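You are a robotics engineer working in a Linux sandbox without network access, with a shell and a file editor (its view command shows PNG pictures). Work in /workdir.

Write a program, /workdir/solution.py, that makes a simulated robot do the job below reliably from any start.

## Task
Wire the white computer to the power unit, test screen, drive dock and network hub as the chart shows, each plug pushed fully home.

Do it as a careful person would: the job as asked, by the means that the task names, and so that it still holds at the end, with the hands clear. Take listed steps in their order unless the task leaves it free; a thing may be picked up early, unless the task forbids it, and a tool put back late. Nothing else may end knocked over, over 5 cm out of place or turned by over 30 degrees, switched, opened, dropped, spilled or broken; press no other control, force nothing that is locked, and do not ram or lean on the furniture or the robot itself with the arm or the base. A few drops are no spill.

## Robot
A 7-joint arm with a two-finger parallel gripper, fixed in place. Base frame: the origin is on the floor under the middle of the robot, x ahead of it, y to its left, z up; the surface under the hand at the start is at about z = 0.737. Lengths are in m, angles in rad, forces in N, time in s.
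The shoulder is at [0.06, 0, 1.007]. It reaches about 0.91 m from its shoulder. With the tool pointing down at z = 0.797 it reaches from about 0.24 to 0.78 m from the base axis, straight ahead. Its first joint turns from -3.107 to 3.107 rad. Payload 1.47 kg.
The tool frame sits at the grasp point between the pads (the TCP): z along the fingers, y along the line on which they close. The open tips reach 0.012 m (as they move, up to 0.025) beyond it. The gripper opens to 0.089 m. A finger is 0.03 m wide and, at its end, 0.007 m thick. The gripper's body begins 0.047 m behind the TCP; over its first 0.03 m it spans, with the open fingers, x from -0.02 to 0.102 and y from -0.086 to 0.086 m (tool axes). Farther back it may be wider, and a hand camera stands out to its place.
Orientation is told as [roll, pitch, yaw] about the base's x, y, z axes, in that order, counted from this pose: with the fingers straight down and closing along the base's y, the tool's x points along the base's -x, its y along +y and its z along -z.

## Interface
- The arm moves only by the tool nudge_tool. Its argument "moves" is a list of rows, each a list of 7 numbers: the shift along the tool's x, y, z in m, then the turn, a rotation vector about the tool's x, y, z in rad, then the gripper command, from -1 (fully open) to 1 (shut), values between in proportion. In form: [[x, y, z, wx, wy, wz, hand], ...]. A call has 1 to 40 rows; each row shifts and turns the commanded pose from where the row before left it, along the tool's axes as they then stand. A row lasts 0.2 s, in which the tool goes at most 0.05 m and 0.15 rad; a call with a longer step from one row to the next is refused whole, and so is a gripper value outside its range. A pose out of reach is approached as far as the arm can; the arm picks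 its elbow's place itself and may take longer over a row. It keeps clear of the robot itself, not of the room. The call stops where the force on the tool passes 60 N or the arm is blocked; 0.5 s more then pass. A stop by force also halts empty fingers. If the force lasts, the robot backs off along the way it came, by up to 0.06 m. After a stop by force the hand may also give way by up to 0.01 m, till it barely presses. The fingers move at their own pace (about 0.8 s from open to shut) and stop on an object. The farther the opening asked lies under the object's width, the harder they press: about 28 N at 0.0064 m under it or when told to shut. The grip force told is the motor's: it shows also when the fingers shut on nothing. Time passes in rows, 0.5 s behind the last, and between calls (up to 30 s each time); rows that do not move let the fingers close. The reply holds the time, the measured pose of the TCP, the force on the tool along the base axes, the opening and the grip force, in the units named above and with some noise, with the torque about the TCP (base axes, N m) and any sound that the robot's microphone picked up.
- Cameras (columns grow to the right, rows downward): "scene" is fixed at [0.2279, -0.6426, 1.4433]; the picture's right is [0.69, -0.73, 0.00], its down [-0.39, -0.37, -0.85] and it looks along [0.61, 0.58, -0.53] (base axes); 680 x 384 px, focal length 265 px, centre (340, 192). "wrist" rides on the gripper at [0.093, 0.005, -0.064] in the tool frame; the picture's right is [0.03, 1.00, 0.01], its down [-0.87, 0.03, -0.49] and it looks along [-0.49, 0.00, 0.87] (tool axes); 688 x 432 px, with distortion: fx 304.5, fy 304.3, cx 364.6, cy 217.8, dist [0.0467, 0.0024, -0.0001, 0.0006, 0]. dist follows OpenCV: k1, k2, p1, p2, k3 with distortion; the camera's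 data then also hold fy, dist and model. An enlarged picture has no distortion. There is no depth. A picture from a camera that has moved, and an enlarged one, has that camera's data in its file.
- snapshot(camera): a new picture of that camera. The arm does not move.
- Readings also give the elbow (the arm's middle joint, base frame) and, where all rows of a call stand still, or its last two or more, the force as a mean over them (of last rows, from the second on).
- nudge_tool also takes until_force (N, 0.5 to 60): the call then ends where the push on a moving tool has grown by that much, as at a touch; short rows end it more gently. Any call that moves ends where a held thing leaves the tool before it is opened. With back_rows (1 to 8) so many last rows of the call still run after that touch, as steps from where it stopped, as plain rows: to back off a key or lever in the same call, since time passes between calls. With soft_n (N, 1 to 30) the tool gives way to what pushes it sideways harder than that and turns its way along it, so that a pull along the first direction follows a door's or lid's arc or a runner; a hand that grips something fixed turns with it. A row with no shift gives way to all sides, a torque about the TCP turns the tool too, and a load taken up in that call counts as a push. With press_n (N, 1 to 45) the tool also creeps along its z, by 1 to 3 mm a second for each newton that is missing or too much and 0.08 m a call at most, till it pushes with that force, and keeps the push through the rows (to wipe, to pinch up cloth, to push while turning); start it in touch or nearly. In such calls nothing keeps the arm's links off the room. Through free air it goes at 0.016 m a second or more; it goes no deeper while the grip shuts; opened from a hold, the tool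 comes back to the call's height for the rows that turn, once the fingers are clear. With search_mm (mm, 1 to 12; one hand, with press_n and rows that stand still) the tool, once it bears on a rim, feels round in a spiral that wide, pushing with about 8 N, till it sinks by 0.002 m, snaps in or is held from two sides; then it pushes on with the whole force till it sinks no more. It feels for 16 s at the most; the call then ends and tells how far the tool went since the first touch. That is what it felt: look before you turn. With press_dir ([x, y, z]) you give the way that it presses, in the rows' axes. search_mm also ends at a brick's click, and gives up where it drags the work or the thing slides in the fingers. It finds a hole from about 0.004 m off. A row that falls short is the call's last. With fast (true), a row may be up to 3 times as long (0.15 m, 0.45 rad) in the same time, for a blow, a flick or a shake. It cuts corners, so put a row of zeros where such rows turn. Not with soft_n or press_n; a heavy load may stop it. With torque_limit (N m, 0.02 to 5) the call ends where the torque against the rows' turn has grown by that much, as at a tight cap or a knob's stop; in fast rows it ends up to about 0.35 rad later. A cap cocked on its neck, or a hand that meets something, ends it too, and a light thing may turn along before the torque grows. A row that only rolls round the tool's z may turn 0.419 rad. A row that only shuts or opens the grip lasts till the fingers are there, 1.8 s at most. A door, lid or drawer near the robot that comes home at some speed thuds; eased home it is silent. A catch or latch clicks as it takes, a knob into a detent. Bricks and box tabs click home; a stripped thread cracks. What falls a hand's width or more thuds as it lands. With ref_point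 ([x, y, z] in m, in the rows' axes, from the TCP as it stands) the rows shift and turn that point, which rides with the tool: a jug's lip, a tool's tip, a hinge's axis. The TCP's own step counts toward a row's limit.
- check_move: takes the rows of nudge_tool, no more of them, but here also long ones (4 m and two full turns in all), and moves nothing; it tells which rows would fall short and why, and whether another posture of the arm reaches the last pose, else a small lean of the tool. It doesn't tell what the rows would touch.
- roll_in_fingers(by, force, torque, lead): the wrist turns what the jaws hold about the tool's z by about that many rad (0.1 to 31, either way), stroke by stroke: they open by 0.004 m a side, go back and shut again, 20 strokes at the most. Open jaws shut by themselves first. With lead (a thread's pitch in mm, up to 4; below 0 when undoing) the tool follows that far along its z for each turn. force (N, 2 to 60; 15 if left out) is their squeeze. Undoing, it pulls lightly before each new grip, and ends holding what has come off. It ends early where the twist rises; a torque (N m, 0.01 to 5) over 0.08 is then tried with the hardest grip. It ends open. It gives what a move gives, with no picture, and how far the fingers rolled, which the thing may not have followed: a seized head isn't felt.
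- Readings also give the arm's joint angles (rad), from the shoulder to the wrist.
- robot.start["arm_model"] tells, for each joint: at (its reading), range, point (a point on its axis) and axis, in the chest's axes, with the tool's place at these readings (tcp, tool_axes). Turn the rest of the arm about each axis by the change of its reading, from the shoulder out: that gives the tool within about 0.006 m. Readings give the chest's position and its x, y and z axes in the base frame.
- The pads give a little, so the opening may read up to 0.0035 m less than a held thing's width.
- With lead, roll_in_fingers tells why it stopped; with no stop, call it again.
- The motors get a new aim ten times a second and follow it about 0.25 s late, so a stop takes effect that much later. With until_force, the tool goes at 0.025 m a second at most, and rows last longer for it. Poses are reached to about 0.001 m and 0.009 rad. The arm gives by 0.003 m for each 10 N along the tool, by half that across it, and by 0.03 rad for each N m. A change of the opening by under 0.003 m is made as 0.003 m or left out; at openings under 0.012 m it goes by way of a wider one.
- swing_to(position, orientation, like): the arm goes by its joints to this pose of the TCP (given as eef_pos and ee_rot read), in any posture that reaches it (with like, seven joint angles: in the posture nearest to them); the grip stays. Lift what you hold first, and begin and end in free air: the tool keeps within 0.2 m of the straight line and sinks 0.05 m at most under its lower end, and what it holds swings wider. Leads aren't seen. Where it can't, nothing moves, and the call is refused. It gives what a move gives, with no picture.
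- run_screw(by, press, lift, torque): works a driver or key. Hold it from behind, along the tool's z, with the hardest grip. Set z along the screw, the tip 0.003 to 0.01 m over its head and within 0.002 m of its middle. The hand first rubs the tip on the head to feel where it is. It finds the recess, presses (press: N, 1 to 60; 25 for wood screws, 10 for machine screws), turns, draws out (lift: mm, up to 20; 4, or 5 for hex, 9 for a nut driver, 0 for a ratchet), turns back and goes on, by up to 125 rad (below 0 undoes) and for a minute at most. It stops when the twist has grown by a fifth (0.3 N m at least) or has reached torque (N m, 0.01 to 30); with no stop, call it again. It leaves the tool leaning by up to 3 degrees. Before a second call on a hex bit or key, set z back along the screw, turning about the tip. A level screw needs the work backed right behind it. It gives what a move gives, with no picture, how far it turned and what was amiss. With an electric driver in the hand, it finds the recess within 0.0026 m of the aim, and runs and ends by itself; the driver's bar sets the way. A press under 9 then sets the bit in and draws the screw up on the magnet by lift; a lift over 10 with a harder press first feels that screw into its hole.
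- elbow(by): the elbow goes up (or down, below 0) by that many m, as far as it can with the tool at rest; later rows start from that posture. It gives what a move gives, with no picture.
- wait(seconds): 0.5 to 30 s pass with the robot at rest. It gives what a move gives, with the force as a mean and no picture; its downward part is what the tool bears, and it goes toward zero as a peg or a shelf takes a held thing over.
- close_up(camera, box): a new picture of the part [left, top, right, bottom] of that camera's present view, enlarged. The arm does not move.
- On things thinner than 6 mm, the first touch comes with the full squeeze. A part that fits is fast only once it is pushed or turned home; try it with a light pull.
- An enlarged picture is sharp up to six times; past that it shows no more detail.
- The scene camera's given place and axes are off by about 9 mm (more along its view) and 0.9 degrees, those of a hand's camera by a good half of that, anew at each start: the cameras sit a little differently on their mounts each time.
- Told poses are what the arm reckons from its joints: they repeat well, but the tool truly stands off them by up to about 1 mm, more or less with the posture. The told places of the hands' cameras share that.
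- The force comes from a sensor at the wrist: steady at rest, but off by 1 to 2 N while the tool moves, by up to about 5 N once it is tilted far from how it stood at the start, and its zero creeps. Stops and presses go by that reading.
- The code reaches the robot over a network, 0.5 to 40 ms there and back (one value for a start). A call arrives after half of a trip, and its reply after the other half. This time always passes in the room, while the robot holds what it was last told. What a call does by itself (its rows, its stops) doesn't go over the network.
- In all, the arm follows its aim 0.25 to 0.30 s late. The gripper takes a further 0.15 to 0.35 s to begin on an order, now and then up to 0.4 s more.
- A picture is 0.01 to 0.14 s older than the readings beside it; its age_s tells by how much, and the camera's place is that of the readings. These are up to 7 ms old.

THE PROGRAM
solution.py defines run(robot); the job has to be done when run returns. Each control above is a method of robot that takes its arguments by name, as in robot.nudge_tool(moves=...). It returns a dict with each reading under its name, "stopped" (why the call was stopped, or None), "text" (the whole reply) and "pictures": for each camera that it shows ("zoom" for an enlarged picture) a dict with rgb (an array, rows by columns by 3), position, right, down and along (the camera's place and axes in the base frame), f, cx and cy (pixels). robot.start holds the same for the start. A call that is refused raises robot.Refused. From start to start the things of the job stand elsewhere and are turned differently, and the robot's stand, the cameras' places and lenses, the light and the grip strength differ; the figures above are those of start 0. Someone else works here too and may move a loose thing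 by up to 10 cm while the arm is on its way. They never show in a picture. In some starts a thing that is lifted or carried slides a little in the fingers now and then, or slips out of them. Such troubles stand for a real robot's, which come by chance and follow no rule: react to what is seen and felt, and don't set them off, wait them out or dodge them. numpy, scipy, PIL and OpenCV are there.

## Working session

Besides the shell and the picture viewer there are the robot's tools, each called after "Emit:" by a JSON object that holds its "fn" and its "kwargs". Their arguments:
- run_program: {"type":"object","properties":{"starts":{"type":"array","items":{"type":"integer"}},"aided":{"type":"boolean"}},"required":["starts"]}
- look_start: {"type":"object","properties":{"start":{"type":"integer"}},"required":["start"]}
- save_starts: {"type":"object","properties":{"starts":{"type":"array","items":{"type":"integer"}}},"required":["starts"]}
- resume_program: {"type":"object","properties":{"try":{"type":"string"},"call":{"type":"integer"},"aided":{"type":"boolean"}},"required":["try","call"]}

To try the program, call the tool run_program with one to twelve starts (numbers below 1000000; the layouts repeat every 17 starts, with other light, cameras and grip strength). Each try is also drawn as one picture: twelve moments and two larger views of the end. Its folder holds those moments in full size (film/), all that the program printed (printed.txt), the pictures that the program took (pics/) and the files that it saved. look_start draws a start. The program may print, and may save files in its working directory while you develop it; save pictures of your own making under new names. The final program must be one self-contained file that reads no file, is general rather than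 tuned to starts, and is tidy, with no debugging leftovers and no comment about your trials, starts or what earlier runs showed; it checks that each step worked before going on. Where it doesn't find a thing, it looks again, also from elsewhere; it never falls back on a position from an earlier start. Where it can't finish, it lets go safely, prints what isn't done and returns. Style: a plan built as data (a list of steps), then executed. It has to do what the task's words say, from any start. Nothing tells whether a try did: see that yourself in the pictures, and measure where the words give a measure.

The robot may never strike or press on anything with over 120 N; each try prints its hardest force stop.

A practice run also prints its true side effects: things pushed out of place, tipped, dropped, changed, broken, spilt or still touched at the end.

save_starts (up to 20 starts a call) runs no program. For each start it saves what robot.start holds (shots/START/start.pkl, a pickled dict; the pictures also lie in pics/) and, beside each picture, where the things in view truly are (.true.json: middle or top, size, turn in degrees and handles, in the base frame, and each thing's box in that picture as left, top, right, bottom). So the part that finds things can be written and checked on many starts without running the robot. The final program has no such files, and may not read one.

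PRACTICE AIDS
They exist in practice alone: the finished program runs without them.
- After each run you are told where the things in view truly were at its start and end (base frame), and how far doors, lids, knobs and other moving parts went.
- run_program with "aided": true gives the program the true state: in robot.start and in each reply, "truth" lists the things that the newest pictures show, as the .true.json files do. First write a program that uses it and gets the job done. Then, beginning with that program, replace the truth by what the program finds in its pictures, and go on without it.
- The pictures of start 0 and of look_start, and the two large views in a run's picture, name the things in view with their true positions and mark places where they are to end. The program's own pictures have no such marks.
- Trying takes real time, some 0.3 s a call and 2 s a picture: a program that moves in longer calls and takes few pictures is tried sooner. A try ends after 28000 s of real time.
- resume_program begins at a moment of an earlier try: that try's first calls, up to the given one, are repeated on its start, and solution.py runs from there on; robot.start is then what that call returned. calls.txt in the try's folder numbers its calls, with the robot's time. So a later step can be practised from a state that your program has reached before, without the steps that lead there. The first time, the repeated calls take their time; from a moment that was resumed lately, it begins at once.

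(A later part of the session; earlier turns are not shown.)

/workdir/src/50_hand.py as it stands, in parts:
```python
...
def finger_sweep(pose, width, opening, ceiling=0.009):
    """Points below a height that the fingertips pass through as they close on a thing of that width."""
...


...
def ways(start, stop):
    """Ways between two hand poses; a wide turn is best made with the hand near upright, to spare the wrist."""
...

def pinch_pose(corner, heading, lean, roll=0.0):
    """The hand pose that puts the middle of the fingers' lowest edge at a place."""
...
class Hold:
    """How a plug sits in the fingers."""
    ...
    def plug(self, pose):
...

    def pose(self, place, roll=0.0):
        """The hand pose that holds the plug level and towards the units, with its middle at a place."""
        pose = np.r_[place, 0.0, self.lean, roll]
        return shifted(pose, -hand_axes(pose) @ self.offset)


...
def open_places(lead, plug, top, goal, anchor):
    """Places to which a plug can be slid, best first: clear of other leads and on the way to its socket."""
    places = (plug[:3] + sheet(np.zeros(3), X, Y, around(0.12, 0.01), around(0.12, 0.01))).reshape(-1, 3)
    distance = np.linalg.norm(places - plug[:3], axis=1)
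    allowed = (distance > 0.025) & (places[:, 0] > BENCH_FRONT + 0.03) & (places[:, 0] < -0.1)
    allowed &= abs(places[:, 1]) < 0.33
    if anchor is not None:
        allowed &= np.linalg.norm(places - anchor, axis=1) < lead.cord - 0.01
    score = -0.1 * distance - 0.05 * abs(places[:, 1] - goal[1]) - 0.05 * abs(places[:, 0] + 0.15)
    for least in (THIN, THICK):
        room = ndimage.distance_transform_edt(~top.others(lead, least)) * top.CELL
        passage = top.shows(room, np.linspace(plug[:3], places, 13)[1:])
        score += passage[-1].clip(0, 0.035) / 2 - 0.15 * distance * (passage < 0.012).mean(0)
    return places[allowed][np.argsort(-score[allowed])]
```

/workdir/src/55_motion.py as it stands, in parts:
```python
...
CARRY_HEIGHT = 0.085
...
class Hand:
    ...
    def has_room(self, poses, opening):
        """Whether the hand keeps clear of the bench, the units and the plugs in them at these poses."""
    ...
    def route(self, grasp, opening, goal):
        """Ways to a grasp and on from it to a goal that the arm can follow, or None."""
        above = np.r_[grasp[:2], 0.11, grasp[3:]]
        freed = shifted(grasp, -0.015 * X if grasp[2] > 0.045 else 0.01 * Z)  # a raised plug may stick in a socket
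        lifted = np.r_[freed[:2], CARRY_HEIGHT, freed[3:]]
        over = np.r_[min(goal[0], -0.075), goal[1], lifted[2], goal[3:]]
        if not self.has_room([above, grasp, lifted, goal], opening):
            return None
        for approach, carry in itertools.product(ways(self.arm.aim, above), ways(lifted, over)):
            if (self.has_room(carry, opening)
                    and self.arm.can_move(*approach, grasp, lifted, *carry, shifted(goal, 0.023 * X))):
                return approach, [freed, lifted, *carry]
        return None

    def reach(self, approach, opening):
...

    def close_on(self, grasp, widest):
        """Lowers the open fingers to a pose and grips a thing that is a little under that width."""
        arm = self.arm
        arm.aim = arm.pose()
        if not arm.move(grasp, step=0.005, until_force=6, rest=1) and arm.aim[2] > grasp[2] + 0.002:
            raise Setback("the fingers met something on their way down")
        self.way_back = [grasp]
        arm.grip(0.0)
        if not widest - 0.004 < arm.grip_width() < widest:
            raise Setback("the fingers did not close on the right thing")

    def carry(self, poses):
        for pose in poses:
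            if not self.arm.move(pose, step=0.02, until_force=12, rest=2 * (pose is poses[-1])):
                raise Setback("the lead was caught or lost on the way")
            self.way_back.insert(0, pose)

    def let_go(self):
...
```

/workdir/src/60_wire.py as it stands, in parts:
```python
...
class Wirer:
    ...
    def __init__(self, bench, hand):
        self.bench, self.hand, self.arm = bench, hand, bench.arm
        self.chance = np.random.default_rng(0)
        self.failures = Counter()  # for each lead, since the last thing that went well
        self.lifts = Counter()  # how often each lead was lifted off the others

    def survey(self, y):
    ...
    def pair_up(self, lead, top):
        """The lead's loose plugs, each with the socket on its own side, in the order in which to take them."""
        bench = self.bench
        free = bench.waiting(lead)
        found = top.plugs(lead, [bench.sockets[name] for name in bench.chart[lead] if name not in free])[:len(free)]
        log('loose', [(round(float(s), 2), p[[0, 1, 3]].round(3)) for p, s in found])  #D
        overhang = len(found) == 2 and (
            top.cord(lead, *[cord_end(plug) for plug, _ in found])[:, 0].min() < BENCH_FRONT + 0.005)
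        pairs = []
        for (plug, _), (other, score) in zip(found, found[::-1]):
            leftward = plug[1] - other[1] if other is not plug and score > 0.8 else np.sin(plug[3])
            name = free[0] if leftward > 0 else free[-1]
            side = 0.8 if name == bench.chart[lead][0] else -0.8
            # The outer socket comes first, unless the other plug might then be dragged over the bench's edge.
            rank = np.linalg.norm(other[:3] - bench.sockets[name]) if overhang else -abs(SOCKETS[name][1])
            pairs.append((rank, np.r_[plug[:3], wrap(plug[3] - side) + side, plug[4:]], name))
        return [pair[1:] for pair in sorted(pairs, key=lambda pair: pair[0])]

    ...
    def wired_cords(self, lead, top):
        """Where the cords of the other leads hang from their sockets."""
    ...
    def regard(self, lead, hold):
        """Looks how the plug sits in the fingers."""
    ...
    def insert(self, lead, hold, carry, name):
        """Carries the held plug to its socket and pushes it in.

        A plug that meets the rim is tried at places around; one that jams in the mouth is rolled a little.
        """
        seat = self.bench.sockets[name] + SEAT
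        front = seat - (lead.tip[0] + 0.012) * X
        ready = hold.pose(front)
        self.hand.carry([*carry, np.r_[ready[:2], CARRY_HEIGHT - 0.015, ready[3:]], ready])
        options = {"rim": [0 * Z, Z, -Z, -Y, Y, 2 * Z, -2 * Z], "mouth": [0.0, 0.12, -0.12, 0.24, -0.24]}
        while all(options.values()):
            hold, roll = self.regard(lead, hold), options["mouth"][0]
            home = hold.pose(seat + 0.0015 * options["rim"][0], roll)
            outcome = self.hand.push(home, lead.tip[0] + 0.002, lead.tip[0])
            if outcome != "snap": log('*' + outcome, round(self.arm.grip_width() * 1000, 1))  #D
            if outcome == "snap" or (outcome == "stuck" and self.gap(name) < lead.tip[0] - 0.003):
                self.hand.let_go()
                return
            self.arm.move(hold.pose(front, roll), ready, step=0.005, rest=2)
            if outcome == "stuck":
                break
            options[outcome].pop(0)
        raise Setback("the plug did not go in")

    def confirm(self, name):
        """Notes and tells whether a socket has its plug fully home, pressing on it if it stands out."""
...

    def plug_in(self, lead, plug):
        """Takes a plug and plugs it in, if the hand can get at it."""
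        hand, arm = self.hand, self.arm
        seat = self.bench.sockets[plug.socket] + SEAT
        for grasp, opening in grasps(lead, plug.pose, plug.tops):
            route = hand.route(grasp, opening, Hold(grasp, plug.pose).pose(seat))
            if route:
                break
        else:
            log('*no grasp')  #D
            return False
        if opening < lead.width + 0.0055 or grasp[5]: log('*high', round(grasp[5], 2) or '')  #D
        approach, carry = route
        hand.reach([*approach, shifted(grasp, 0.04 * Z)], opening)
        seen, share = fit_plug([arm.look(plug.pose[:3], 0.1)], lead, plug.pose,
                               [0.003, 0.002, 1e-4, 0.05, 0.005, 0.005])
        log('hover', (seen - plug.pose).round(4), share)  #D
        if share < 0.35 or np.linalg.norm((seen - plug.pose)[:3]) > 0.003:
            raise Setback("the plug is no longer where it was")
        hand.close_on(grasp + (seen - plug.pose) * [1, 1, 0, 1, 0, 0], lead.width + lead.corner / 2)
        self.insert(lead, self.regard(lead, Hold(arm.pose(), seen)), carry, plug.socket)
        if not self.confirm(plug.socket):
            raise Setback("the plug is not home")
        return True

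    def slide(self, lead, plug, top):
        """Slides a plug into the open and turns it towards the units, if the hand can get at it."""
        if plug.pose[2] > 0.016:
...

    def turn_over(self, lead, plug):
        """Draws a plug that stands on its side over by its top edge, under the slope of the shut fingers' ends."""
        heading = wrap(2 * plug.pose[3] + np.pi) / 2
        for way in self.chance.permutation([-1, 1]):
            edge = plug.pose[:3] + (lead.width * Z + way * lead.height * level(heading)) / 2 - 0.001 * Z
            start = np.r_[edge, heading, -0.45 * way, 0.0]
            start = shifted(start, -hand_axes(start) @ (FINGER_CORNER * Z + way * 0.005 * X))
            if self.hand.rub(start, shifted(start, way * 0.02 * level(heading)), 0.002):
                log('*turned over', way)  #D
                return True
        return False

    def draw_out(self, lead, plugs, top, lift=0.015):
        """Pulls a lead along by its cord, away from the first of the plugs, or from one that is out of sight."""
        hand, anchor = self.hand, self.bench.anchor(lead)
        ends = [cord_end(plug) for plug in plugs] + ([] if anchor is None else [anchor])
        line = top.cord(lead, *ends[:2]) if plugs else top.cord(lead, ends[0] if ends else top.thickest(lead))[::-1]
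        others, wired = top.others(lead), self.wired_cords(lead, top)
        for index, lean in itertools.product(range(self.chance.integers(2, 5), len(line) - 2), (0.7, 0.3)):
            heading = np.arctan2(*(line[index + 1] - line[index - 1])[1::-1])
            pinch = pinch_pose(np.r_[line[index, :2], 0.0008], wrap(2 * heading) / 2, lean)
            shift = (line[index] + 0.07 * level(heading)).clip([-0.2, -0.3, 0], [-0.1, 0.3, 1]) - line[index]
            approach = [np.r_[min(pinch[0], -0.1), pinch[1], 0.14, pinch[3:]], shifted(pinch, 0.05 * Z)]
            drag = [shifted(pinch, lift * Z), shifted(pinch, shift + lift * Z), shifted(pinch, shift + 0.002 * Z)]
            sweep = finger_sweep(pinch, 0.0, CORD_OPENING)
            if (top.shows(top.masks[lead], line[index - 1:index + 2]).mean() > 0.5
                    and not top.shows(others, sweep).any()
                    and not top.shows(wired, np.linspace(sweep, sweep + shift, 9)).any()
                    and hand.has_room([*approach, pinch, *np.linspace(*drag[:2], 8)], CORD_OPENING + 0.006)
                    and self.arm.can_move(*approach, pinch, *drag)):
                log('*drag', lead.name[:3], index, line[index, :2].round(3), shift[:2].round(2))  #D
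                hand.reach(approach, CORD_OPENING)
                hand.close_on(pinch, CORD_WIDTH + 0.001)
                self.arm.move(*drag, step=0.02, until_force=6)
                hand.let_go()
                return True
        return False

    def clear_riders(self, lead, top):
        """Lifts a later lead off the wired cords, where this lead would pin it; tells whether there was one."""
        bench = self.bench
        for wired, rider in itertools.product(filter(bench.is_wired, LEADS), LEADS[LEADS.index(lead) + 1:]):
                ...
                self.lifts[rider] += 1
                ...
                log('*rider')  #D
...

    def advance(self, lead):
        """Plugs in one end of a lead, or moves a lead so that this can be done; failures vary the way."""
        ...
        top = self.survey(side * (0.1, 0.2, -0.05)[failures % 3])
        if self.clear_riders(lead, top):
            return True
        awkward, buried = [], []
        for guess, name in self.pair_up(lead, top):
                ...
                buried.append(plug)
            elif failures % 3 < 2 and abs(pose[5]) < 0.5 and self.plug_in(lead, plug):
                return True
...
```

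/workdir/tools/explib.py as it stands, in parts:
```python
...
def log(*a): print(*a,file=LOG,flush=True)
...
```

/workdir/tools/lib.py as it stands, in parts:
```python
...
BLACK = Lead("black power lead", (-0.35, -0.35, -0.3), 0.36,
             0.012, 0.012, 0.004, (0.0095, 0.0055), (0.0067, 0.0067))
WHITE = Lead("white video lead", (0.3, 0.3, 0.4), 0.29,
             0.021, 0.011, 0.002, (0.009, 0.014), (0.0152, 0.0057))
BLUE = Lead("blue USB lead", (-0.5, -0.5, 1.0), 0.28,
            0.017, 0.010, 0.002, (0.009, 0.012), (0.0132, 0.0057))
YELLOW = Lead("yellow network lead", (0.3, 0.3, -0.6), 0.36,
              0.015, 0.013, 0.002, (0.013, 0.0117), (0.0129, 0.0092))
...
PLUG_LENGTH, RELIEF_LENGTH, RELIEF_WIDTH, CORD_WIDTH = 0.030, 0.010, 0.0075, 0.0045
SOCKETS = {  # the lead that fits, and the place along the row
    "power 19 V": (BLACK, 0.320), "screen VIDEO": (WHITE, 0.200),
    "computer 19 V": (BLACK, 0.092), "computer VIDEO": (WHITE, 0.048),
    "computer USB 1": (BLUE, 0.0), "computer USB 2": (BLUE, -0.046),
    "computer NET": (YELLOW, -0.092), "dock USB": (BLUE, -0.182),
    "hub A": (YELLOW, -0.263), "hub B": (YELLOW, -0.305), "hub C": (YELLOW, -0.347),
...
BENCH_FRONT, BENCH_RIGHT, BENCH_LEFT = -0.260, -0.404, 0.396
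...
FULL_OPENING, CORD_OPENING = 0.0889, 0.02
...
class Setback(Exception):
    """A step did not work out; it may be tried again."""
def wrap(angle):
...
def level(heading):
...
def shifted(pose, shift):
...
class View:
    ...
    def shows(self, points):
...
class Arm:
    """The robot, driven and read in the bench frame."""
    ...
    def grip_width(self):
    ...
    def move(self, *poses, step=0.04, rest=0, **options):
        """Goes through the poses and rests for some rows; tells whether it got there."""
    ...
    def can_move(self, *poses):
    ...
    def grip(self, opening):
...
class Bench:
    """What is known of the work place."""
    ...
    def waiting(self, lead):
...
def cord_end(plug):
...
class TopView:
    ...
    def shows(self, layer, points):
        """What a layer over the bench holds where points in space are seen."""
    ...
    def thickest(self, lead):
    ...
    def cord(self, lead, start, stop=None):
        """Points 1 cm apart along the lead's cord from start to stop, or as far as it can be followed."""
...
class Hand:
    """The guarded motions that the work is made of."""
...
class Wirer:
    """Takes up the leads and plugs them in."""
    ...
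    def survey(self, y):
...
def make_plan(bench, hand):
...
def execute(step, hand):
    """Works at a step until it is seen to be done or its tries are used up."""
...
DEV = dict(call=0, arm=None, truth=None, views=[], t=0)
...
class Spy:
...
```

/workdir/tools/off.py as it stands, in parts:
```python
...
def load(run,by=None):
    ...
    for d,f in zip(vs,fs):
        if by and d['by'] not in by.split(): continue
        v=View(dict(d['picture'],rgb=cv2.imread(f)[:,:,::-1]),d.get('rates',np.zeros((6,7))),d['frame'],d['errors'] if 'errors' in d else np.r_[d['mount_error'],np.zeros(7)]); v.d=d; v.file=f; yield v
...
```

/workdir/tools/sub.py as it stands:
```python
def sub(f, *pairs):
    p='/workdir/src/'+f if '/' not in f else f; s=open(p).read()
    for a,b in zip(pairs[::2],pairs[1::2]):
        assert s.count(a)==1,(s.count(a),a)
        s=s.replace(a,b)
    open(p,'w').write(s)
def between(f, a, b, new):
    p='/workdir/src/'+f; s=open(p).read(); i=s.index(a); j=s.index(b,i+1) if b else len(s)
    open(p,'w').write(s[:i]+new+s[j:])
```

View /workdir/view/m.png

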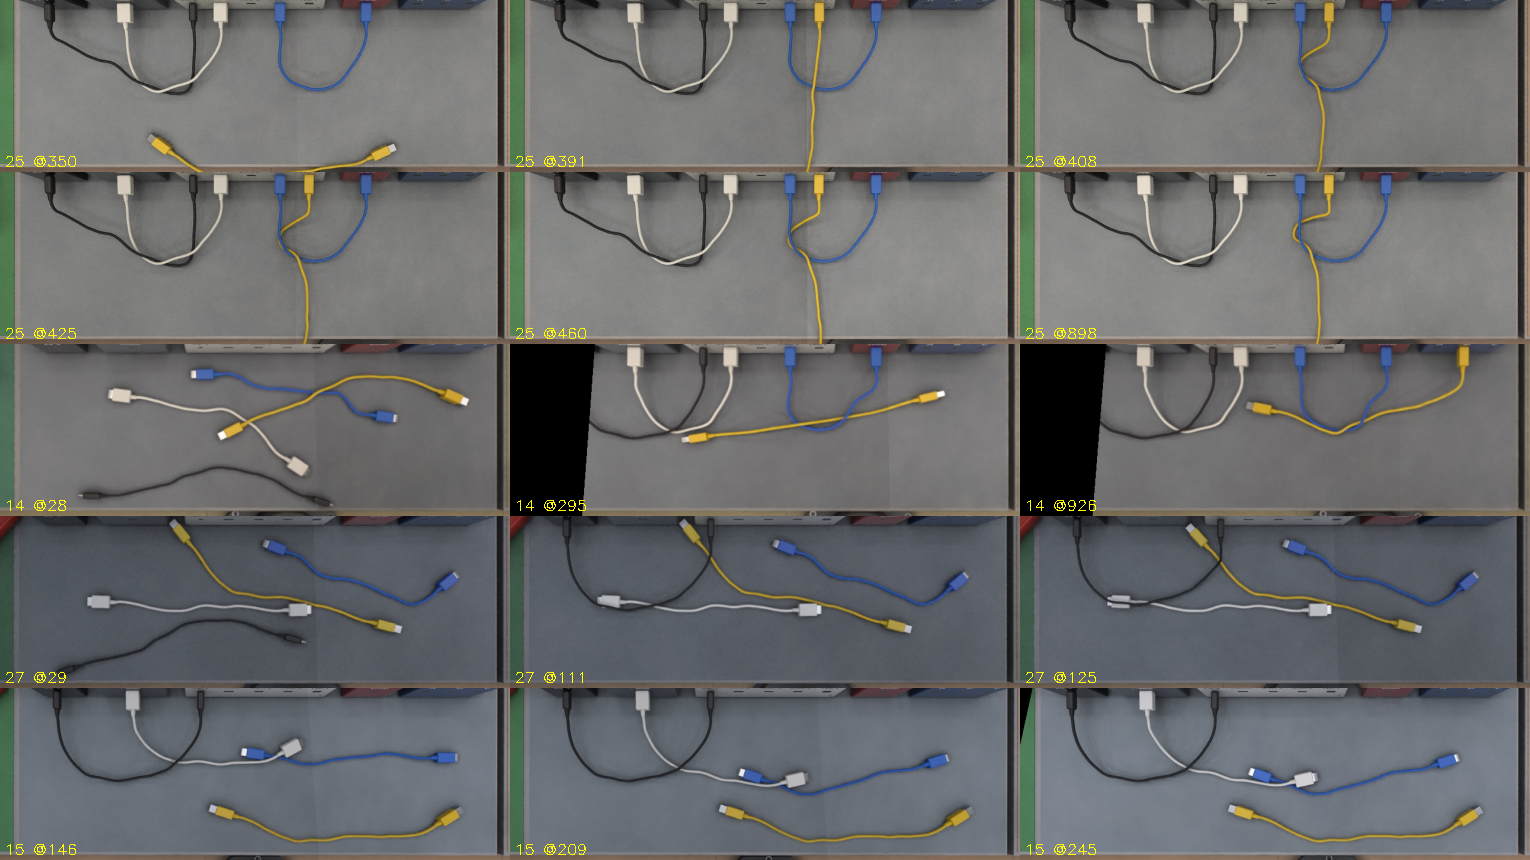

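```bash
cd /workdir && cat > /tmp/e.py <<'E'
from sub import *
between('60_wire.py','    def clear_riders(','    def advance(','')
sub('60_wire.py','''        if self.clear_riders(lead, top):
            return True
''','','''        self.lifts = Counter()  # how often each lead was lifted off the others
''','','''        overhang = len(found) == 2 and (
            top.cord(lead, *[cord_end(plug) for plug, _ in found])[:, 0].min() < BENCH_FRONT + 0.005)
''','','''            # The outer socket comes first, unless the other plug might then be dragged over the bench's edge.
            rank = np.linalg.norm(other[:3] - bench.sockets[name]) if overhang else -abs(SOCKETS[name][1])
            pairs.append((rank, np.r_[plug[:3], wrap(plug[3] - side) + side, plug[4:]], name))
        return [pair[1:] for pair in sorted(pairs, key=lambda pair: pair[0])]''',
'''            pairs.append((np.r_[plug[:3], wrap(plug[3] - side) + side, plug[4:]], name))
        return sorted(pairs, key=lambda pair: -abs(SOCKETS[pair[1]][1]))''',
'on its own side, in the order in which to take them.','on its own side; the outer socket comes first.')
between('60_wire.py','    def turn_over(','    def advance(','''    def turn_over(self, lead, plug):
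        """Takes a plug that stands on its side by its top and tips it over, if the hand can get at it."""
        hand, arm = self.hand, self.arm
        heading, opening = wrap(2 * plug.pose[3]) / 2, lead.height + 0.01
        grasp = pinch_pose(np.r_[plug.pose[:2], lead.width - 0.008] - 0.012 * level(heading), heading, 0.25)
        approach = [np.r_[min(grasp[0], -0.1), grasp[1], 0.14, grasp[3:]], shifted(grasp, 0.04 * Z)]
        for way in [DEV['way']] if 'way' in DEV else self.chance.permutation([-1, 1]):  #D
        #F for way in self.chance.permutation([-1, 1]):
            aside = way * level(heading - np.pi / 2)
            foot = np.r_[plug.pose[:2], 0.0] + lead.height / 2 * aside
            arc = [np.r_[foot + Rotation.from_rotvec(roll * level(heading)).apply(grasp[:3] - foot) + rise * Z,
                         grasp[3:5], roll] for roll, rise in np.linspace([0.0, 0.003], [0.95 * way, 0.009], 5)]
            away = shifted(arc[-1], 0.02 * aside)
            if hand.has_room([*approach, grasp, *arc, away], opening) and arm.can_move(*approach, grasp, *arc, away):
                log('*turn over', way)  #D
                hand.reach(approach, opening)
                hand.close_on(grasp)
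                hand.carry(arc)
                arm.grip(opening)
                arm.move(away, step=0.005, until_force=6)
                hand.let_go()
                return True
        return False

    def draw_out(self, lead, plugs, top):
        """Pulls a lead along by its cord, away from the first of the plugs or from one that is out of sight.

        A cord that hangs from its socket over the bench's edge is swung to the side instead.
        """
        hand, anchor = self.hand, self.bench.anchor(lead)
        ends = [cord_end(plug) for plug in plugs] + ([] if anchor is None else [anchor])
        line = top.cord(lead, *ends[:2]) if plugs else top.cord(lead, ends[0] if ends else top.thickest(lead))[::-1]
        others, wired = top.others(lead), self.wired_cords(lead, top)
        hanging = anchor is not None and line[:, 0].min() < BENCH_FRONT + 0.015
        for index, lean in itertools.product(range(self.chance.integers(2, 5), len(line) - 2), (0.7, 0.3)):
            heading = np.arctan2(*(line[index + 1] - line[index - 1])[1::-1])
            pinch = pinch_pose(np.r_[line[index, :2], 0.0008], wrap(2 * heading) / 2, lean)
            if hanging:
                side = np.sign(self.bench.sockets[self.bench.waiting(lead)[0]][1] - anchor[1])
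                goal, turn, lift = np.array([-0.14, anchor[1] + 0.09 * side]), -1.3 * side - heading, 0.03
            else:
                front = -0.2 if anchor is not None else line[index, 0] - line[:, 0].min() + BENCH_FRONT + 0.06
                goal = (line[index] + 0.07 * level(heading))[:2].clip([min(front, -0.1), -0.3], [-0.1, 0.3])
                turn, lift = 0.0, 0.015
            stop = pinch_pose(np.r_[goal, 0.002], pinch[3] + turn, lean)
            approach = [np.r_[min(pinch[0], -0.1), pinch[1], 0.14, pinch[3:]], shifted(pinch, 0.05 * Z)]
            drag = [shifted(pinch, lift * Z), shifted(stop, lift * Z), stop]
            sweep = finger_sweep(pinch, 0.0, CORD_OPENING)
            if (top.shows(top.masks[lead], line[index - 1:index + 2]).mean() > 0.5
                    and line[index, 0] > BENCH_FRONT + 0.015 and not top.shows(others, sweep).any()
                    and not top.shows(wired, np.linspace(sweep, sweep + np.r_[goal - line[index, :2], 0], 9)).any()
                    and hand.has_room([*approach, pinch, *np.linspace(*drag[:2], 8)], CORD_OPENING + 0.006)
                    and self.arm.can_move(*approach, pinch, *drag)):
                log('*swing' if hanging else '*drag', lead.name[:3], index, line[index, :2].round(2), (goal - line[index, :2]).round(2))  #D
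                hand.reach(approach, CORD_OPENING)
                if hand.close_on(pinch) > CORD_WIDTH + 0.001:
                    raise Setback("the fingers caught more than the cord")
                self.arm.move(*drag, step=0.02, until_force=6)
                hand.let_go()
                return True
        return False

''')
between('55_motion.py','    def close_on(','    def carry(','''    def close_on(self, grasp):
        """Lowers the open fingers to a pose and shuts them; gives the width of what they hold."""
        arm = self.arm
        arm.aim = arm.pose()
        if not arm.move(grasp, step=0.005, until_force=6, rest=1):
            if arm.aim[2] > grasp[2] + 0.004:
                raise Setback("the fingers met something on their way down")
            arm.move(shifted(arm.aim, 0.0005 * Z))
        self.way_back = [grasp]
        arm.grip(0.0)
        if arm.grip_width() < 0.0015:
            raise Setback("the fingers closed on nothing")
        return arm.grip_width()

''')
sub('55_motion.py','''        over = np.r_[min(goal''','''        inward = np.r_[max(lifted[0], -0.15), lifted[1:]]  # turning near the edge would swing the cord over it
        over = np.r_[min(goal''','ways(lifted, over)):','ways(inward, over)):',
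'self.arm.can_move(*approach, grasp, lifted, *carry,','self.arm.can_move(*approach, grasp, lifted, inward, *carry,',
'[freed, lifted, *carry]','[freed, lifted, inward, *carry]')
sub('60_wire.py','''        hand.close_on(grasp + (seen - plug.pose) * [1, 1, 0, 1, 0, 0], lead.width + lead.corner / 2)
        self.insert(lead, self.regard(lead, Hold(arm.pose(), seen)), carry, plug.socket)
''','''        width = hand.close_on(grasp + (seen - plug.pose) * [1, 1, 0, 1, 0, 0])
        hold = Hold(arm.pose(), seen)
        if abs(width - lead.height) < min(0.001, abs(width - lead.width)):
            hand.let_go()
            return self.turn_over(lead, plug)
        squarely = -0.001 < width - lead.width < lead.corner / 2
        if not (squarely and self.insert(lead, self.regard(lead, hold), carry, plug.socket)):
            log('*width', width)  #D
            self.lay_out(lead, plug, hold, top)
            raise Setback("the plug did not go in" if squarely else "the plug sat askew in the fingers")
''','def plug_in(self, lead, plug):','def plug_in(self, lead, plug, top):','self.plug_in(lead, plug):','self.plug_in(lead, plug, top):',
'''                self.hand.let_go()
                return
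''','''                self.hand.let_go()
                return True
''','''        raise Setback("the plug did not go in")

''','''        return False

    def lay_out(self, lead, plug, hold, top):
        """Lays the held plug down in the open, near where it was taken up, if the arm can."""
        hand = self.hand
        back = [np.r_[pose[:2], CARRY_HEIGHT, pose[3:]] for pose in hand.way_back]
        for place in open_places(lead, plug.pose, top, self.bench.sockets[plug.socket], self.bench.anchor(lead))[:30:3]:
            down = hold.pose(np.r_[place[:2], lead.height / 2 + 0.002], heading=plug.pose[3])
            above = np.r_[down[:2], CARRY_HEIGHT, down[3:]]
            if hand.has_room([above, shifted(down, 0.003 * Z)], 0.035) and self.arm.can_move(*back, above, down):
                hand.carry([*back, above])
                self.arm.move(down, step=0.01, until_force=5)
                hand.let_go()
                log('*laid out', (place - plug.pose[:3])[:2].round(2))  #D
                return

''','to its socket and pushes it in.\n','to its socket and pushes it in; tells whether it went in.\n')
sub('50_hand.py','''    def pose(self, place, roll=0.0):
        """The hand pose that holds the plug level and towards the units, with its middle at a place."""
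        pose = np.r_[place, 0.0, self.lean, roll]''','''    def pose(self, place, roll=0.0, heading=0.0):
        """The hand pose that holds the plug level with its middle at a place."""
        pose = np.r_[place, heading, self.lean, roll]''','BENCH_FRONT + 0.03','BENCH_FRONT + 0.06')
E
tools/py /tmp/e.py; cat tools/build.py tools/explib.py; grep -n "" runs/021_start14/calls.txt | sed -n 290,296p;  tools/lg runs/021_start25 385 392 xx | cut -c1-40
```

```text
"""build.py final | dev [main.py]  -> solution.py ;  lib -> tools/lib.py"""
import sys, glob, re
mode=sys.argv[1]
parts=[open(f).read().rstrip('\n') for f in sorted(glob.glob('/workdir/src/[0-9]*.py'))]
body='\n\n\n'.join(parts)+'\n'
dev=body+'\n\n'+open('/workdir/src/dev.py').read()
open('/workdir/tools/lib.py','w').write(dev)
if mode=='final':
    out=''.join(l for l in body.splitlines(True) if not l.rstrip().endswith('#D'))
elif mode=='dev':
    out=dev+(open(sys.argv[2]).read() if len(sys.argv)>2 else '_run = run\ndef run(robot):\n    _run(Spy(robot))\n')
else: sys.exit()
compile(out,'solution.py','exec'); open('/workdir/solution.py','w').write(out); print(len(out.splitlines()),'lines')
import numpy as np, cv2, pickle, time, json
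from scipy.spatial.transform import Rotation as Rot
np.set_printoptions(precision=4,suppress=True,linewidth=200)
R0=np.diag([-1,1,-1.])
LOG=open('log.txt','w')
def log(*a): print(*a,file=LOG,flush=True)
def ori(psi,th):
    h=np.array([np.cos(psi),np.sin(psi),0]); up=np.array([0,0,1.])
    z=np.sin(th)*h-np.cos(th)*up; x=np.cos(th)*h+np.sin(th)*up
    return np.column_stack([x,np.cross(z,x),z])
def gcmd(w): return float(np.clip(1-2*w/0.0889,-1,1))
class A:
    def __init__(s,robot):
        s.r=robot; s.last=robot.start; s.g=-1; s.n=0; s.cmd=None
    def pose(s):
        return np.array(s.last['eef_pos']), Rot.from_euler('xyz',s.last['ee_rot']).as_matrix()@R0
    def note(s,tag):
        l=s.last
        extra={k:v for k,v in l.items() if k not in ('text','pictures','truth','time_s','eef_pos','ee_rot','contact_force','wrist_torque','grip_width','grasp_force','joint angles','elbow','chest position','chest axes',"joints allow a turn about the tool's z of") and v is not None}
        log(tag,l['time_s'],l['eef_pos'],l['ee_rot'],'F',l['contact_force'],'T',l['wrist_torque'],'w',l['grip_width'],l['grasp_force'],'q',l['joint angles'],extra)
    def go(s,p,R=None,g=None,step=0.04,hold=0,**k):
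        if g is not None: s.g=g
        p0,Rc=s.cmd or s.pose()
        if R is None: R=Rc
        rv=Rot.from_matrix(Rc.T@R).as_rotvec()
        d=np.array(p)-p0
        n=int(max(1,np.ceil(np.linalg.norm(d)/step),np.ceil(np.linalg.norm(rv)/0.14)))
        rows=[]
        for i in range(n):
            rows.append([*(Rc.T@d/n),*(rv/n),s.g]); Rc=Rc@Rot.from_rotvec(rv/n).as_matrix()
        rows+=[[0]*6+[s.g]]*hold
        s.last=s.r.nudge_tool(moves=np.array(rows).tolist(),**k)
        s.note(f'go {np.array(p)} {k}'); s.cmd=None if s.last['stopped'] else (np.array(p),R)
    def still(s,n=1,g=None,**k):
        if g is not None: s.g=g
        s.last=s.r.nudge_tool(moves=[[0]*6+[s.g]]*n,**k); s.note(f'still {s.g} {k}')
    def swing(s,p,R,like):
        s.last=s.r.swing_to(position=list(map(float,p)),orientation=Rot.from_matrix(R@R0).as_euler('xyz').tolist(),like=like); s.note('swing'); s.cmd=None
    def pic(s,tag,box=None,camera='wrist'):
        r=s.r.snapshot(camera=camera) if box is None else s.r.close_up(camera=camera,box=[int(b) for b in box])
        p=dict(list(r['pictures'].values())[0])
        s.n+=1
        cv2.imwrite(f'v{s.n:03d}_{tag}.png',p['rgb'][:,:,::-1])
        d={k:v for k,v in p.items() if k!='rgb'}
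        d['tool']=s.pose(); d['truth']=r.get('truth'); d['keys']=list(r); d['w']=s.last['grip_width']
        pickle.dump(d,open(f'v{s.n:03d}_{tag}.pkl','wb'))
        return r
    def mount(s):
        st=s.r.start; p=st['pictures']['wrist'] if 'wrist' in st.get('pictures',{}) else s.r.snapshot(camera='wrist')['pictures']['wrist']
        P,R=s.pose()
        s.ct=R.T@(p['position']-P); s.cR=R.T@np.column_stack([p['right'],p['down'],p['along']]); s.K=(p['f'],p['cx'],p['cy'])
    def zoom(s,tag,X,k):
        P,R=s.pose(); c=s.cR.T@(R.T@(np.array(X)-P)-s.ct)
        u=s.K[1]+s.K[0]*c[0]/c[2]; v=s.K[2]+s.K[0]*c[1]/c[2]
        w,h=688/k,432/k
        l=np.clip(u-w/2,0,688-w); t=np.clip(v-h/2,0,432-h)
        return s.pic(tag,[l,t,l+w,t+h])
    def unwind(s):
        q=s.last['joint angles'][6]; n=int(abs(q)/0.4)+1
        s.last=s.r.nudge_tool(moves=[[0,0,0,0,0,-q/n,s.g]]*n); s.note('unwind'); s.cmd=None
class Kin:
    def __init__(s,st):
        m=st['arm_model']; c=np.array(st['chest position'])
        s.at=np.array(m['at']); s.lim=np.array(m['range']); s.pt=np.array(m['point'])+c; s.ax=np.array(m['axis']); s.ax/=np.linalg.norm(s.ax,axis=1)[:,None]
        s.tcp=np.array(m['tcp'])+c; s.R=Rot.from_matrix(np.array(m['tool_axes']).T).as_matrix()
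    def fk(s,q):
        Rs=Rot.from_rotvec(s.ax*(q-s.at)[:,None]).as_matrix(); R=np.eye(3); t=np.zeros(3); A=[];P=[]
        for i in range(7):
            A.append(R@s.ax[i]); P.append(R@s.pt[i]+t); R=R@Rs[i]; t=P[-1]-R@s.pt[i]
        p=R@s.tcp+t; A=np.array(A)
        return p,R@s.R,np.vstack([np.cross(A,p-np.array(P)).T,A.T])
    def ik(s,p,R,q,w=np.array([1,1,0.02,1,1,1,1])):
        q=np.array(q,float)
        for i in range(80):
            a,B,J=s.fk(q); e=np.r_[p-a,Rot.from_matrix(R@B.T).as_rotvec()]
            if abs(e).max()<1e-4: return q
            d=w*(J.T@np.linalg.solve((J*w)@J.T+1e-4*np.eye(6),e)); q=np.clip(q+d*min(1,0.3/abs(d).max()),s.lim[:,0]+.1,s.lim[:,1]-.1)
    def nominal(s,p,R):
        z=R[:,2]; az=np.arctan2(p[1]-0.25*z[1],p[0]-0.06-0.25*z[0]); side=np.sign(np.cos(az)*z[1]-np.sin(az)*z[0])
        return s.ik(p,R,[az,0.4,0,1.9,side*1.2,0.8,-side*1.5])
290:290 418.3 s nudge_tool
291:291 420.0 s nudge_tool
292:292 421.5 s swing_to
293:293 422.5 s nudge_tool
294:294 422.5 s close_up
295:295 422.6 s close_up
296:296 425.9 s nudge_tool
385 mv rise [-.0483 -.0921 .1499 .0063 .
386 mv rise [-.1696 -.0924 .2608 .0012 .
387 mv rise [-.199 -.0998 .4509 .0431 .3
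389 mv swing [-.1993 -.1004 .4496 .0409 
391 loose [(0.61, ([-.242, -.073, 2.88])
392 mv hover [-.2984 -.1475 .1425 .0027 
```

```bash
cd /workdir && ls -t /tmp/*.py exp* *.py 2>/dev/null | head -12; grep -l "arm_model" runs/016*/solution.py runs/017*/solution.py | head -3; f=$(ls -d runs/016* | head -1); sed -n '/^def versus/,$p' $f/solution.py | tail -n +7 | cut -c1-200 | head -24
```

```text
/tmp/e.py
solution.py
/tmp/c.py
/tmp/x1.py
/tmp/a.py
/tmp/t9.py
/tmp/t8.py
/tmp/t7.py
/tmp/t6.py
/tmp/t5.py
/tmp/t4.py
/tmp/t3.py
runs/016_start3/solution.py
runs/017_start6/solution.py
    return f'TRUE{(d * 1000).round(1)} {np.degrees(wrap(2 * (h - plug[3])) / 2):.0f} {t}'
def press(w, start, path):
    arm=w.arm
    arm.opening=0.012
    arm.move(shifted(start,0.08*Z)); arm.move(shifted(start,0.006*Z),rest=2); f0=arm.force()
    arm.aim=arm.pose()
    arm.move(shifted(start,-0.003*Z),step=0.0007,until_force=3)
    arm.move(rest=2); top=arm.pose(); log('*touch',round((top[2]-start[2])*1000,1),(arm.force()-f0).round(1))
    for d in path:
        arm.move(shifted(top,d-0.0015*Z),step=0.004,rest=2); log('*',(arm.force()-f0).round(1))
    arm.move(shifted(arm.aim,0.04*Z))
def see(w,lead,k):
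    top=w.survey(-0.1); ps=sorted([p for p,s in top.plugs(lead,[])],key=lambda p:-p[1])
    p,tops=w.inspect(lead,ps[k]); log('*see',lead.name[:3],None if p is None else p.round(3)); return p
def roll(w,lead,p,sign):
    side=abs(p[5])>0.7; wd,ht=(lead.height,lead.width) if side else (lead.width,lead.height)
    a,b=wd-2*lead.corner,ht-2*lead.corner; way=sign*level(p[3]+np.pi/2)
    h=wrap(2*(p[3]+np.pi/2))/2
    start=np.r_[p[:2],p[2]+ht/2+0.025,h,0,0]
    press(w,start,[(a-a*np.cos(f)+b*np.sin(f)+2*lead.corner*f)*way+(a*np.sin(f)+b*np.cos(f)-b)*Z for f in np.linspace(0,np.pi/2,7)])
def run(robot):
    bench = Bench(Arm(Spy(robot))); w = Wirer(bench)
    bench.find_units(); bench.measure_sockets(); bench.chart = bench.read_chart()
    p=see(w,BLUE,1)
```

```bash
cd /workdir && python3 - <<'E'
s=open('tools/build.py').read()
if '#F' not in s:
    s=s.replace("endswith('#D'))","endswith('#D')).replace('#F ','')")
    open('tools/build.py','w').write(s)
E
cat > tools/resume.py <<'E'
"""resume.py RUN CALL [python statement] : dev build that goes on from a survey's first picture (CALL)"""
import sys,pickle,os,base64
run,call=sys.argv[1],int(sys.argv[2])
vs=pickle.load(open(run+'/views.pkl','rb')); d=[v for v in vs if v['call']==call][0]
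st=pickle.load(open('/workdir/shots/15/start.pkl','rb'))
state={k:d[k] for k in ('frame','errors','mount','sockets','plugged','aim','opening')}; state['lens']=vs[0]['picture']; state['model']=st['arm_model']
open('/tmp/main.py','w').write(f'''
import base64
S=pickle.loads(base64.b64decode({base64.b64encode(pickle.dumps(state))!r}))
def run(robot):
    {sys.argv[3] if len(sys.argv)>3 else 'pass'}
    robot=Spy(robot); st=dict(robot.nudge_tool(moves=[[0]*6+[1-2*S['opening']/FULL_OPENING]])); st['arm_model']=robot.start.get('arm_model',S['model'])
    st['pictures']=robot.snapshot(camera='wrist')['pictures']; robot.start=st
    DEV['views'].append(dict(by='start',call=0))
    arm=Arm(robot); arm.frame,arm.errors,arm.mount,arm.aim,arm.opening=[S[k] for k in ('frame','errors','mount','aim','opening')]
    bench=Bench(arm); bench.sockets,bench.plugged,bench.located=S['sockets'],S['plugged'],True
    bench.chart={{BLACK:['power 19 V','computer 19 V'],WHITE:['screen VIDEO','computer VIDEO'],BLUE:['computer USB 2','dock USB'],YELLOW:['computer NET','hub B']}}
    hand=Hand(bench)
    for step in make_plan(bench,hand)[:6]: execute(step._replace(tries=DEV.get('tries',5)),hand)
    Wirer(bench,hand).survey(0.0); print(len(bench.plugged),'plugged')
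''')
os.system('python3 /workdir/tools/build.py dev /tmp/main.py')
E
sed -i "s/if by and d\['by'\] not in by.split(): continue/if d['by']=='start' or by and d['by'] not in by.split(): continue/" tools/off.py
python3 tools/resume.py runs/021_start14 294 "DEV['way']=1"
```

```text
1461 lines
```

Emit:
{"fn": "resume_program", "kwargs": {"try": "021_start14", "call": 293, "aided": true}}

```text
start 14: the program ran to its end; ended at 610 s after 133 calls; force stops 0; side effects: none; picture: runs/022_start14/film.png
truly, at the start (base frame, m): black lead middle [0.253, 0.385, 0.749]; black plug middle [0.182, 0.569, 0.752], turned 13.0 degrees; black plug middle [0.269, 0.194, 0.752], turned 176.0 degrees; yellow lead middle [0.455, 0.206, 0.75]; yellow plug middle [0.348, 0.368, 0.752], turned 41.0 degrees; yellow plug middle [0.494, 0.024, 0.752], turned 171.0 degrees; white lead middle [0.361, 0.4, 0.749]; white plug middle [0.358, 0.562, 0.751], turned 7.0 degrees; white plug middle [0.317, 0.247, 0.751], turned 161.0 degrees; blue lead middle [0.439, 0.279, 0.748]; blue plug middle [0.428, 0.435, 0.751], turned 15.0 degrees; blue plug middle [0.433, 0.126, 0.751], turned -174.0 degrees; wiring chart middle [0.741, 0.477, 0.884], turned -78.0 degrees
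truly, at the end (base frame, m): black lead middle [0.331, 0.539, 0.763]; black plug middle [0.391, 0.669, 0.781], turned -76.0 degrees; black plug middle [0.447, 0.449, 0.781], turned -76.0 degrees; yellow lead middle [0.433, 0.154, 0.763]; yellow plug middle [0.495, 0.27, 0.781], turned -75.0 degrees; yellow plug middle [0.547, 0.065, 0.782], turned -76.0 degrees; white lead middle [0.36, 0.466, 0.764]; white plug middle [0.42, 0.553, 0.782], turned -77.0 degrees; white plug middle [0.458, 0.406, 0.782], turned -75.0 degrees; blue lead middle [0.42, 0.239, 0.768]; blue plug middle [0.481, 0.315, 0.781], turned -76.0 degrees; blue plug middle [0.515, 0.182, 0.781], turned -74.0 degrees
8 plugged
```

```bash
cd /workdir && python3 tools/summ.py runs/022_* | cut -c1-900
```

```text
022_start14: @14 roll 1.5447; @19 high ; @26 turn over 1; ok; @88 refused; ok; @130 refused
```

```bash
cd /workdir && python3 tools/resume.py runs/021_start14 294 "DEV['way']=-1"
```

```text
1461 lines
```

Emit:
{"fn": "resume_program", "kwargs": {"try": "021_start14", "call": 293, "aided": true}}

```text
start 14: the program ran to its end; ended at 739 s after 199 calls; force stops 0; side effects: none; picture: runs/023_start14/film.png
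truly, at the start (base frame, m): black lead middle [0.253, 0.385, 0.749]; black plug middle [0.182, 0.569, 0.752], turned 13.0 degrees; black plug middle [0.269, 0.194, 0.752], turned 176.0 degrees; yellow lead middle [0.455, 0.206, 0.75]; yellow plug middle [0.348, 0.368, 0.752], turned 41.0 degrees; yellow plug middle [0.494, 0.024, 0.752], turned 171.0 degrees; white lead middle [0.361, 0.4, 0.749]; white plug middle [0.358, 0.562, 0.751], turned 7.0 degrees; white plug middle [0.317, 0.247, 0.751], turned 161.0 degrees; blue lead middle [0.439, 0.279, 0.748]; blue plug middle [0.428, 0.435, 0.751], turned 15.0 degrees; blue plug middle [0.433, 0.126, 0.751], turned -174.0 degrees; wiring chart middle [0.741, 0.477, 0.884], turned -78.0 degrees
truly, at the end (base frame, m): black lead middle [0.331, 0.539, 0.763]; black plug middle [0.391, 0.669, 0.781], turned -76.0 degrees; black plug middle [0.447, 0.448, 0.781], turned -76.0 degrees; yellow lead middle [0.39, 0.245, 0.754]; yellow plug middle [0.321, 0.429, 0.753], turned 91.0 degrees; yellow plug middle [0.471, 0.065, 0.754], turned 114.0 degrees; white lead middle [0.362, 0.459, 0.763]; white plug middle [0.42, 0.553, 0.781], turned -76.0 degrees; white plug middle [0.458, 0.405, 0.782], turned -74.0 degrees; blue lead middle [0.421, 0.24, 0.765]; blue plug middle [0.481, 0.315, 0.781], turned -76.0 degrees; blue plug middle [0.515, 0.183, 0.781], turned -75.0 degrees
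6 plugged
```

```bash
cd /workdir && python3 tools/summ.py runs/023_* | cut -c1-900; cat > /tmp/c.py <<'E'
import pickle
for r in ('022','023'):
    vs=pickle.load(open(f'runs/{r}_start14/views.pkl','rb'))
    for v in (vs[1],vs[-1]): print([{k:x for k,x in t.items() if k not in('box','name','centre')} for t in v['truth'] if t['name']=='yellow plug'])
E
python3 /tmp/c.py | cut -c1-300
```

```text
023_start14: @22 high ; @38 slide yel [-.08 -.27 -1.33] [-.03 -.02] [-.75 .03]; @61 high ; @77 slide yel [-.08 -.28 -1.38] [-.03 -.02] [-1. .03]; @100 high ; @116 slide yel [-.08 -.28 -1.38] [-.03 -.02] [-1. .03]; @139 high ; @154 slide yel [-.08 -.28 -1.4 ] [-.02 -.02] [-1. .03]; @177 high ; @192 slide yel [-.08 -.28 -1.4 ] [-.02 -.02] [-1. .03]
[{'size': [0.015, 0.013, 0.053], 'yaw': 106.0, 'tilt': 90, 'foot_top_z': [0.746, 0.761]}, {'size': [0.015, 0.013, 0.053], 'yaw': 118.0, 'tilt': 90, 'foot_top_z': [0.746, 0.761]}]
[{'size': [0.015, 0.013, 0.053], 'yaw': -75.0, 'tilt': 90, 'foot_top_z': [0.775, 0.788]}, {'size': [0.015, 0.013, 0.053], 'yaw': -76.0, 'tilt': 90, 'foot_top_z': [0.775, 0.788]}]
[{'size': [0.015, 0.013, 0.053], 'yaw': 106.0, 'tilt': 90, 'foot_top_z': [0.746, 0.761]}, {'size': [0.015, 0.013, 0.053], 'yaw': 118.0, 'tilt': 90, 'foot_top_z': [0.746, 0.761]}]
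[{'size': [0.015, 0.013, 0.053], 'yaw': 91.0, 'tilt': 90, 'foot_top_z': [0.746, 0.761]}, {'size': [0.015, 0.013, 0.053], 'yaw': 114.0, 'tilt': 91, 'foot_top_z': [0.745, 0.762]}]
```

```bash
cd /workdir && python3 tools/resume.py runs/021_start14 294 "DEV['way']=-1; DEV['tries']=3; pu=Wirer.pair_up; Wirer.pair_up=lambda s,l,t: pu(s,l,t)[-1:]"
```

```text
1461 lines
```

Emit:
{"fn": "resume_program", "kwargs": {"try": "021_start14", "call": 293, "aided": true}}

```text
start 14: the program ran to its end; ended at 565 s after 87 calls; force stops 0; side effects: none; picture: runs/024_start14/film.png
truly, at the start (base frame, m): black lead middle [0.253, 0.385, 0.749]; black plug middle [0.182, 0.569, 0.752], turned 13.0 degrees; black plug middle [0.269, 0.194, 0.752], turned 176.0 degrees; yellow lead middle [0.455, 0.206, 0.75]; yellow plug middle [0.348, 0.368, 0.752], turned 41.0 degrees; yellow plug middle [0.494, 0.024, 0.752], turned 171.0 degrees; white lead middle [0.361, 0.4, 0.749]; white plug middle [0.358, 0.562, 0.751], turned 7.0 degrees; white plug middle [0.317, 0.247, 0.751], turned 161.0 degrees; blue lead middle [0.439, 0.279, 0.748]; blue plug middle [0.428, 0.435, 0.751], turned 15.0 degrees; blue plug middle [0.433, 0.126, 0.751], turned -174.0 degrees; wiring chart middle [0.741, 0.477, 0.884], turned -78.0 degrees
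truly, at the end (base frame, m): black lead middle [0.331, 0.539, 0.763]; black plug middle [0.391, 0.669, 0.781], turned -76.0 degrees; black plug middle [0.447, 0.449, 0.781], turned -76.0 degrees; yellow lead middle [0.393, 0.254, 0.754]; yellow plug middle [0.316, 0.435, 0.753], turned 100.0 degrees; yellow plug middle [0.48, 0.078, 0.753], turned 120.0 degrees; white lead middle [0.36, 0.465, 0.764]; white plug middle [0.42, 0.553, 0.782], turned -77.0 degrees; white plug middle [0.458, 0.405, 0.782], turned -75.0 degrees; blue lead middle [0.421, 0.24, 0.765]; blue plug middle [0.481, 0.315, 0.782], turned -76.0 degrees; blue plug middle [0.515, 0.183, 0.781], turned -75.0 degrees
6 plugged
```

```bash
cd /workdir && python3 tools/summ.py runs/024_* | cut -c1-900; grep -h "mv close_on" runs/02[24]_*/log.txt | cut -c1-90
```

```text
024_start14: @11 high ; @26 slide yel [-.14 .11 1.73] [-.01 -.03] [-1. .03]; @38 high ; @53 slide yel [-.14 .11 1.73] [-.01 -.03] [-1. .03]; @65 high ; @80 slide yel [-.14 .11 1.74] [-.01 -.03] [-1. .03]
[22 451.2]    mv close_on [-0.141   0.0945  0.0333  1.7308  0.8    -0.0012] err [ 0.7 -0.2
[28 464.7]    mv close_on [-0.1434  0.1141  0.0349 -1.4134  0.2478 -0.0005] err [-0.1  0. 
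[57 515.0]    mv close_on [-0.0874 -0.2569  0.0295 -1.5221  0.8008 -0.0024] err [0.4 0.4 0
[99 567.6]    mv close_on [-0.1268  0.0109  0.0293  1.6426  0.7986  0.0024] err [0.2 1.1 0
[14 437.7]    mv close_on [-0.1414  0.0948  0.0334  1.7299  0.7983  0.0008] err [0.2 0.3 0
[41 484.3]    mv close_on [-0.1421  0.0954  0.0341  1.7309  0.8013 -0.004 ] err [0.2 0.5 1
[68 530.7]    mv close_on [-0.1419  0.0956  0.0327  1.7393  0.8013 -0.0026] err [ 1.   0.7
```

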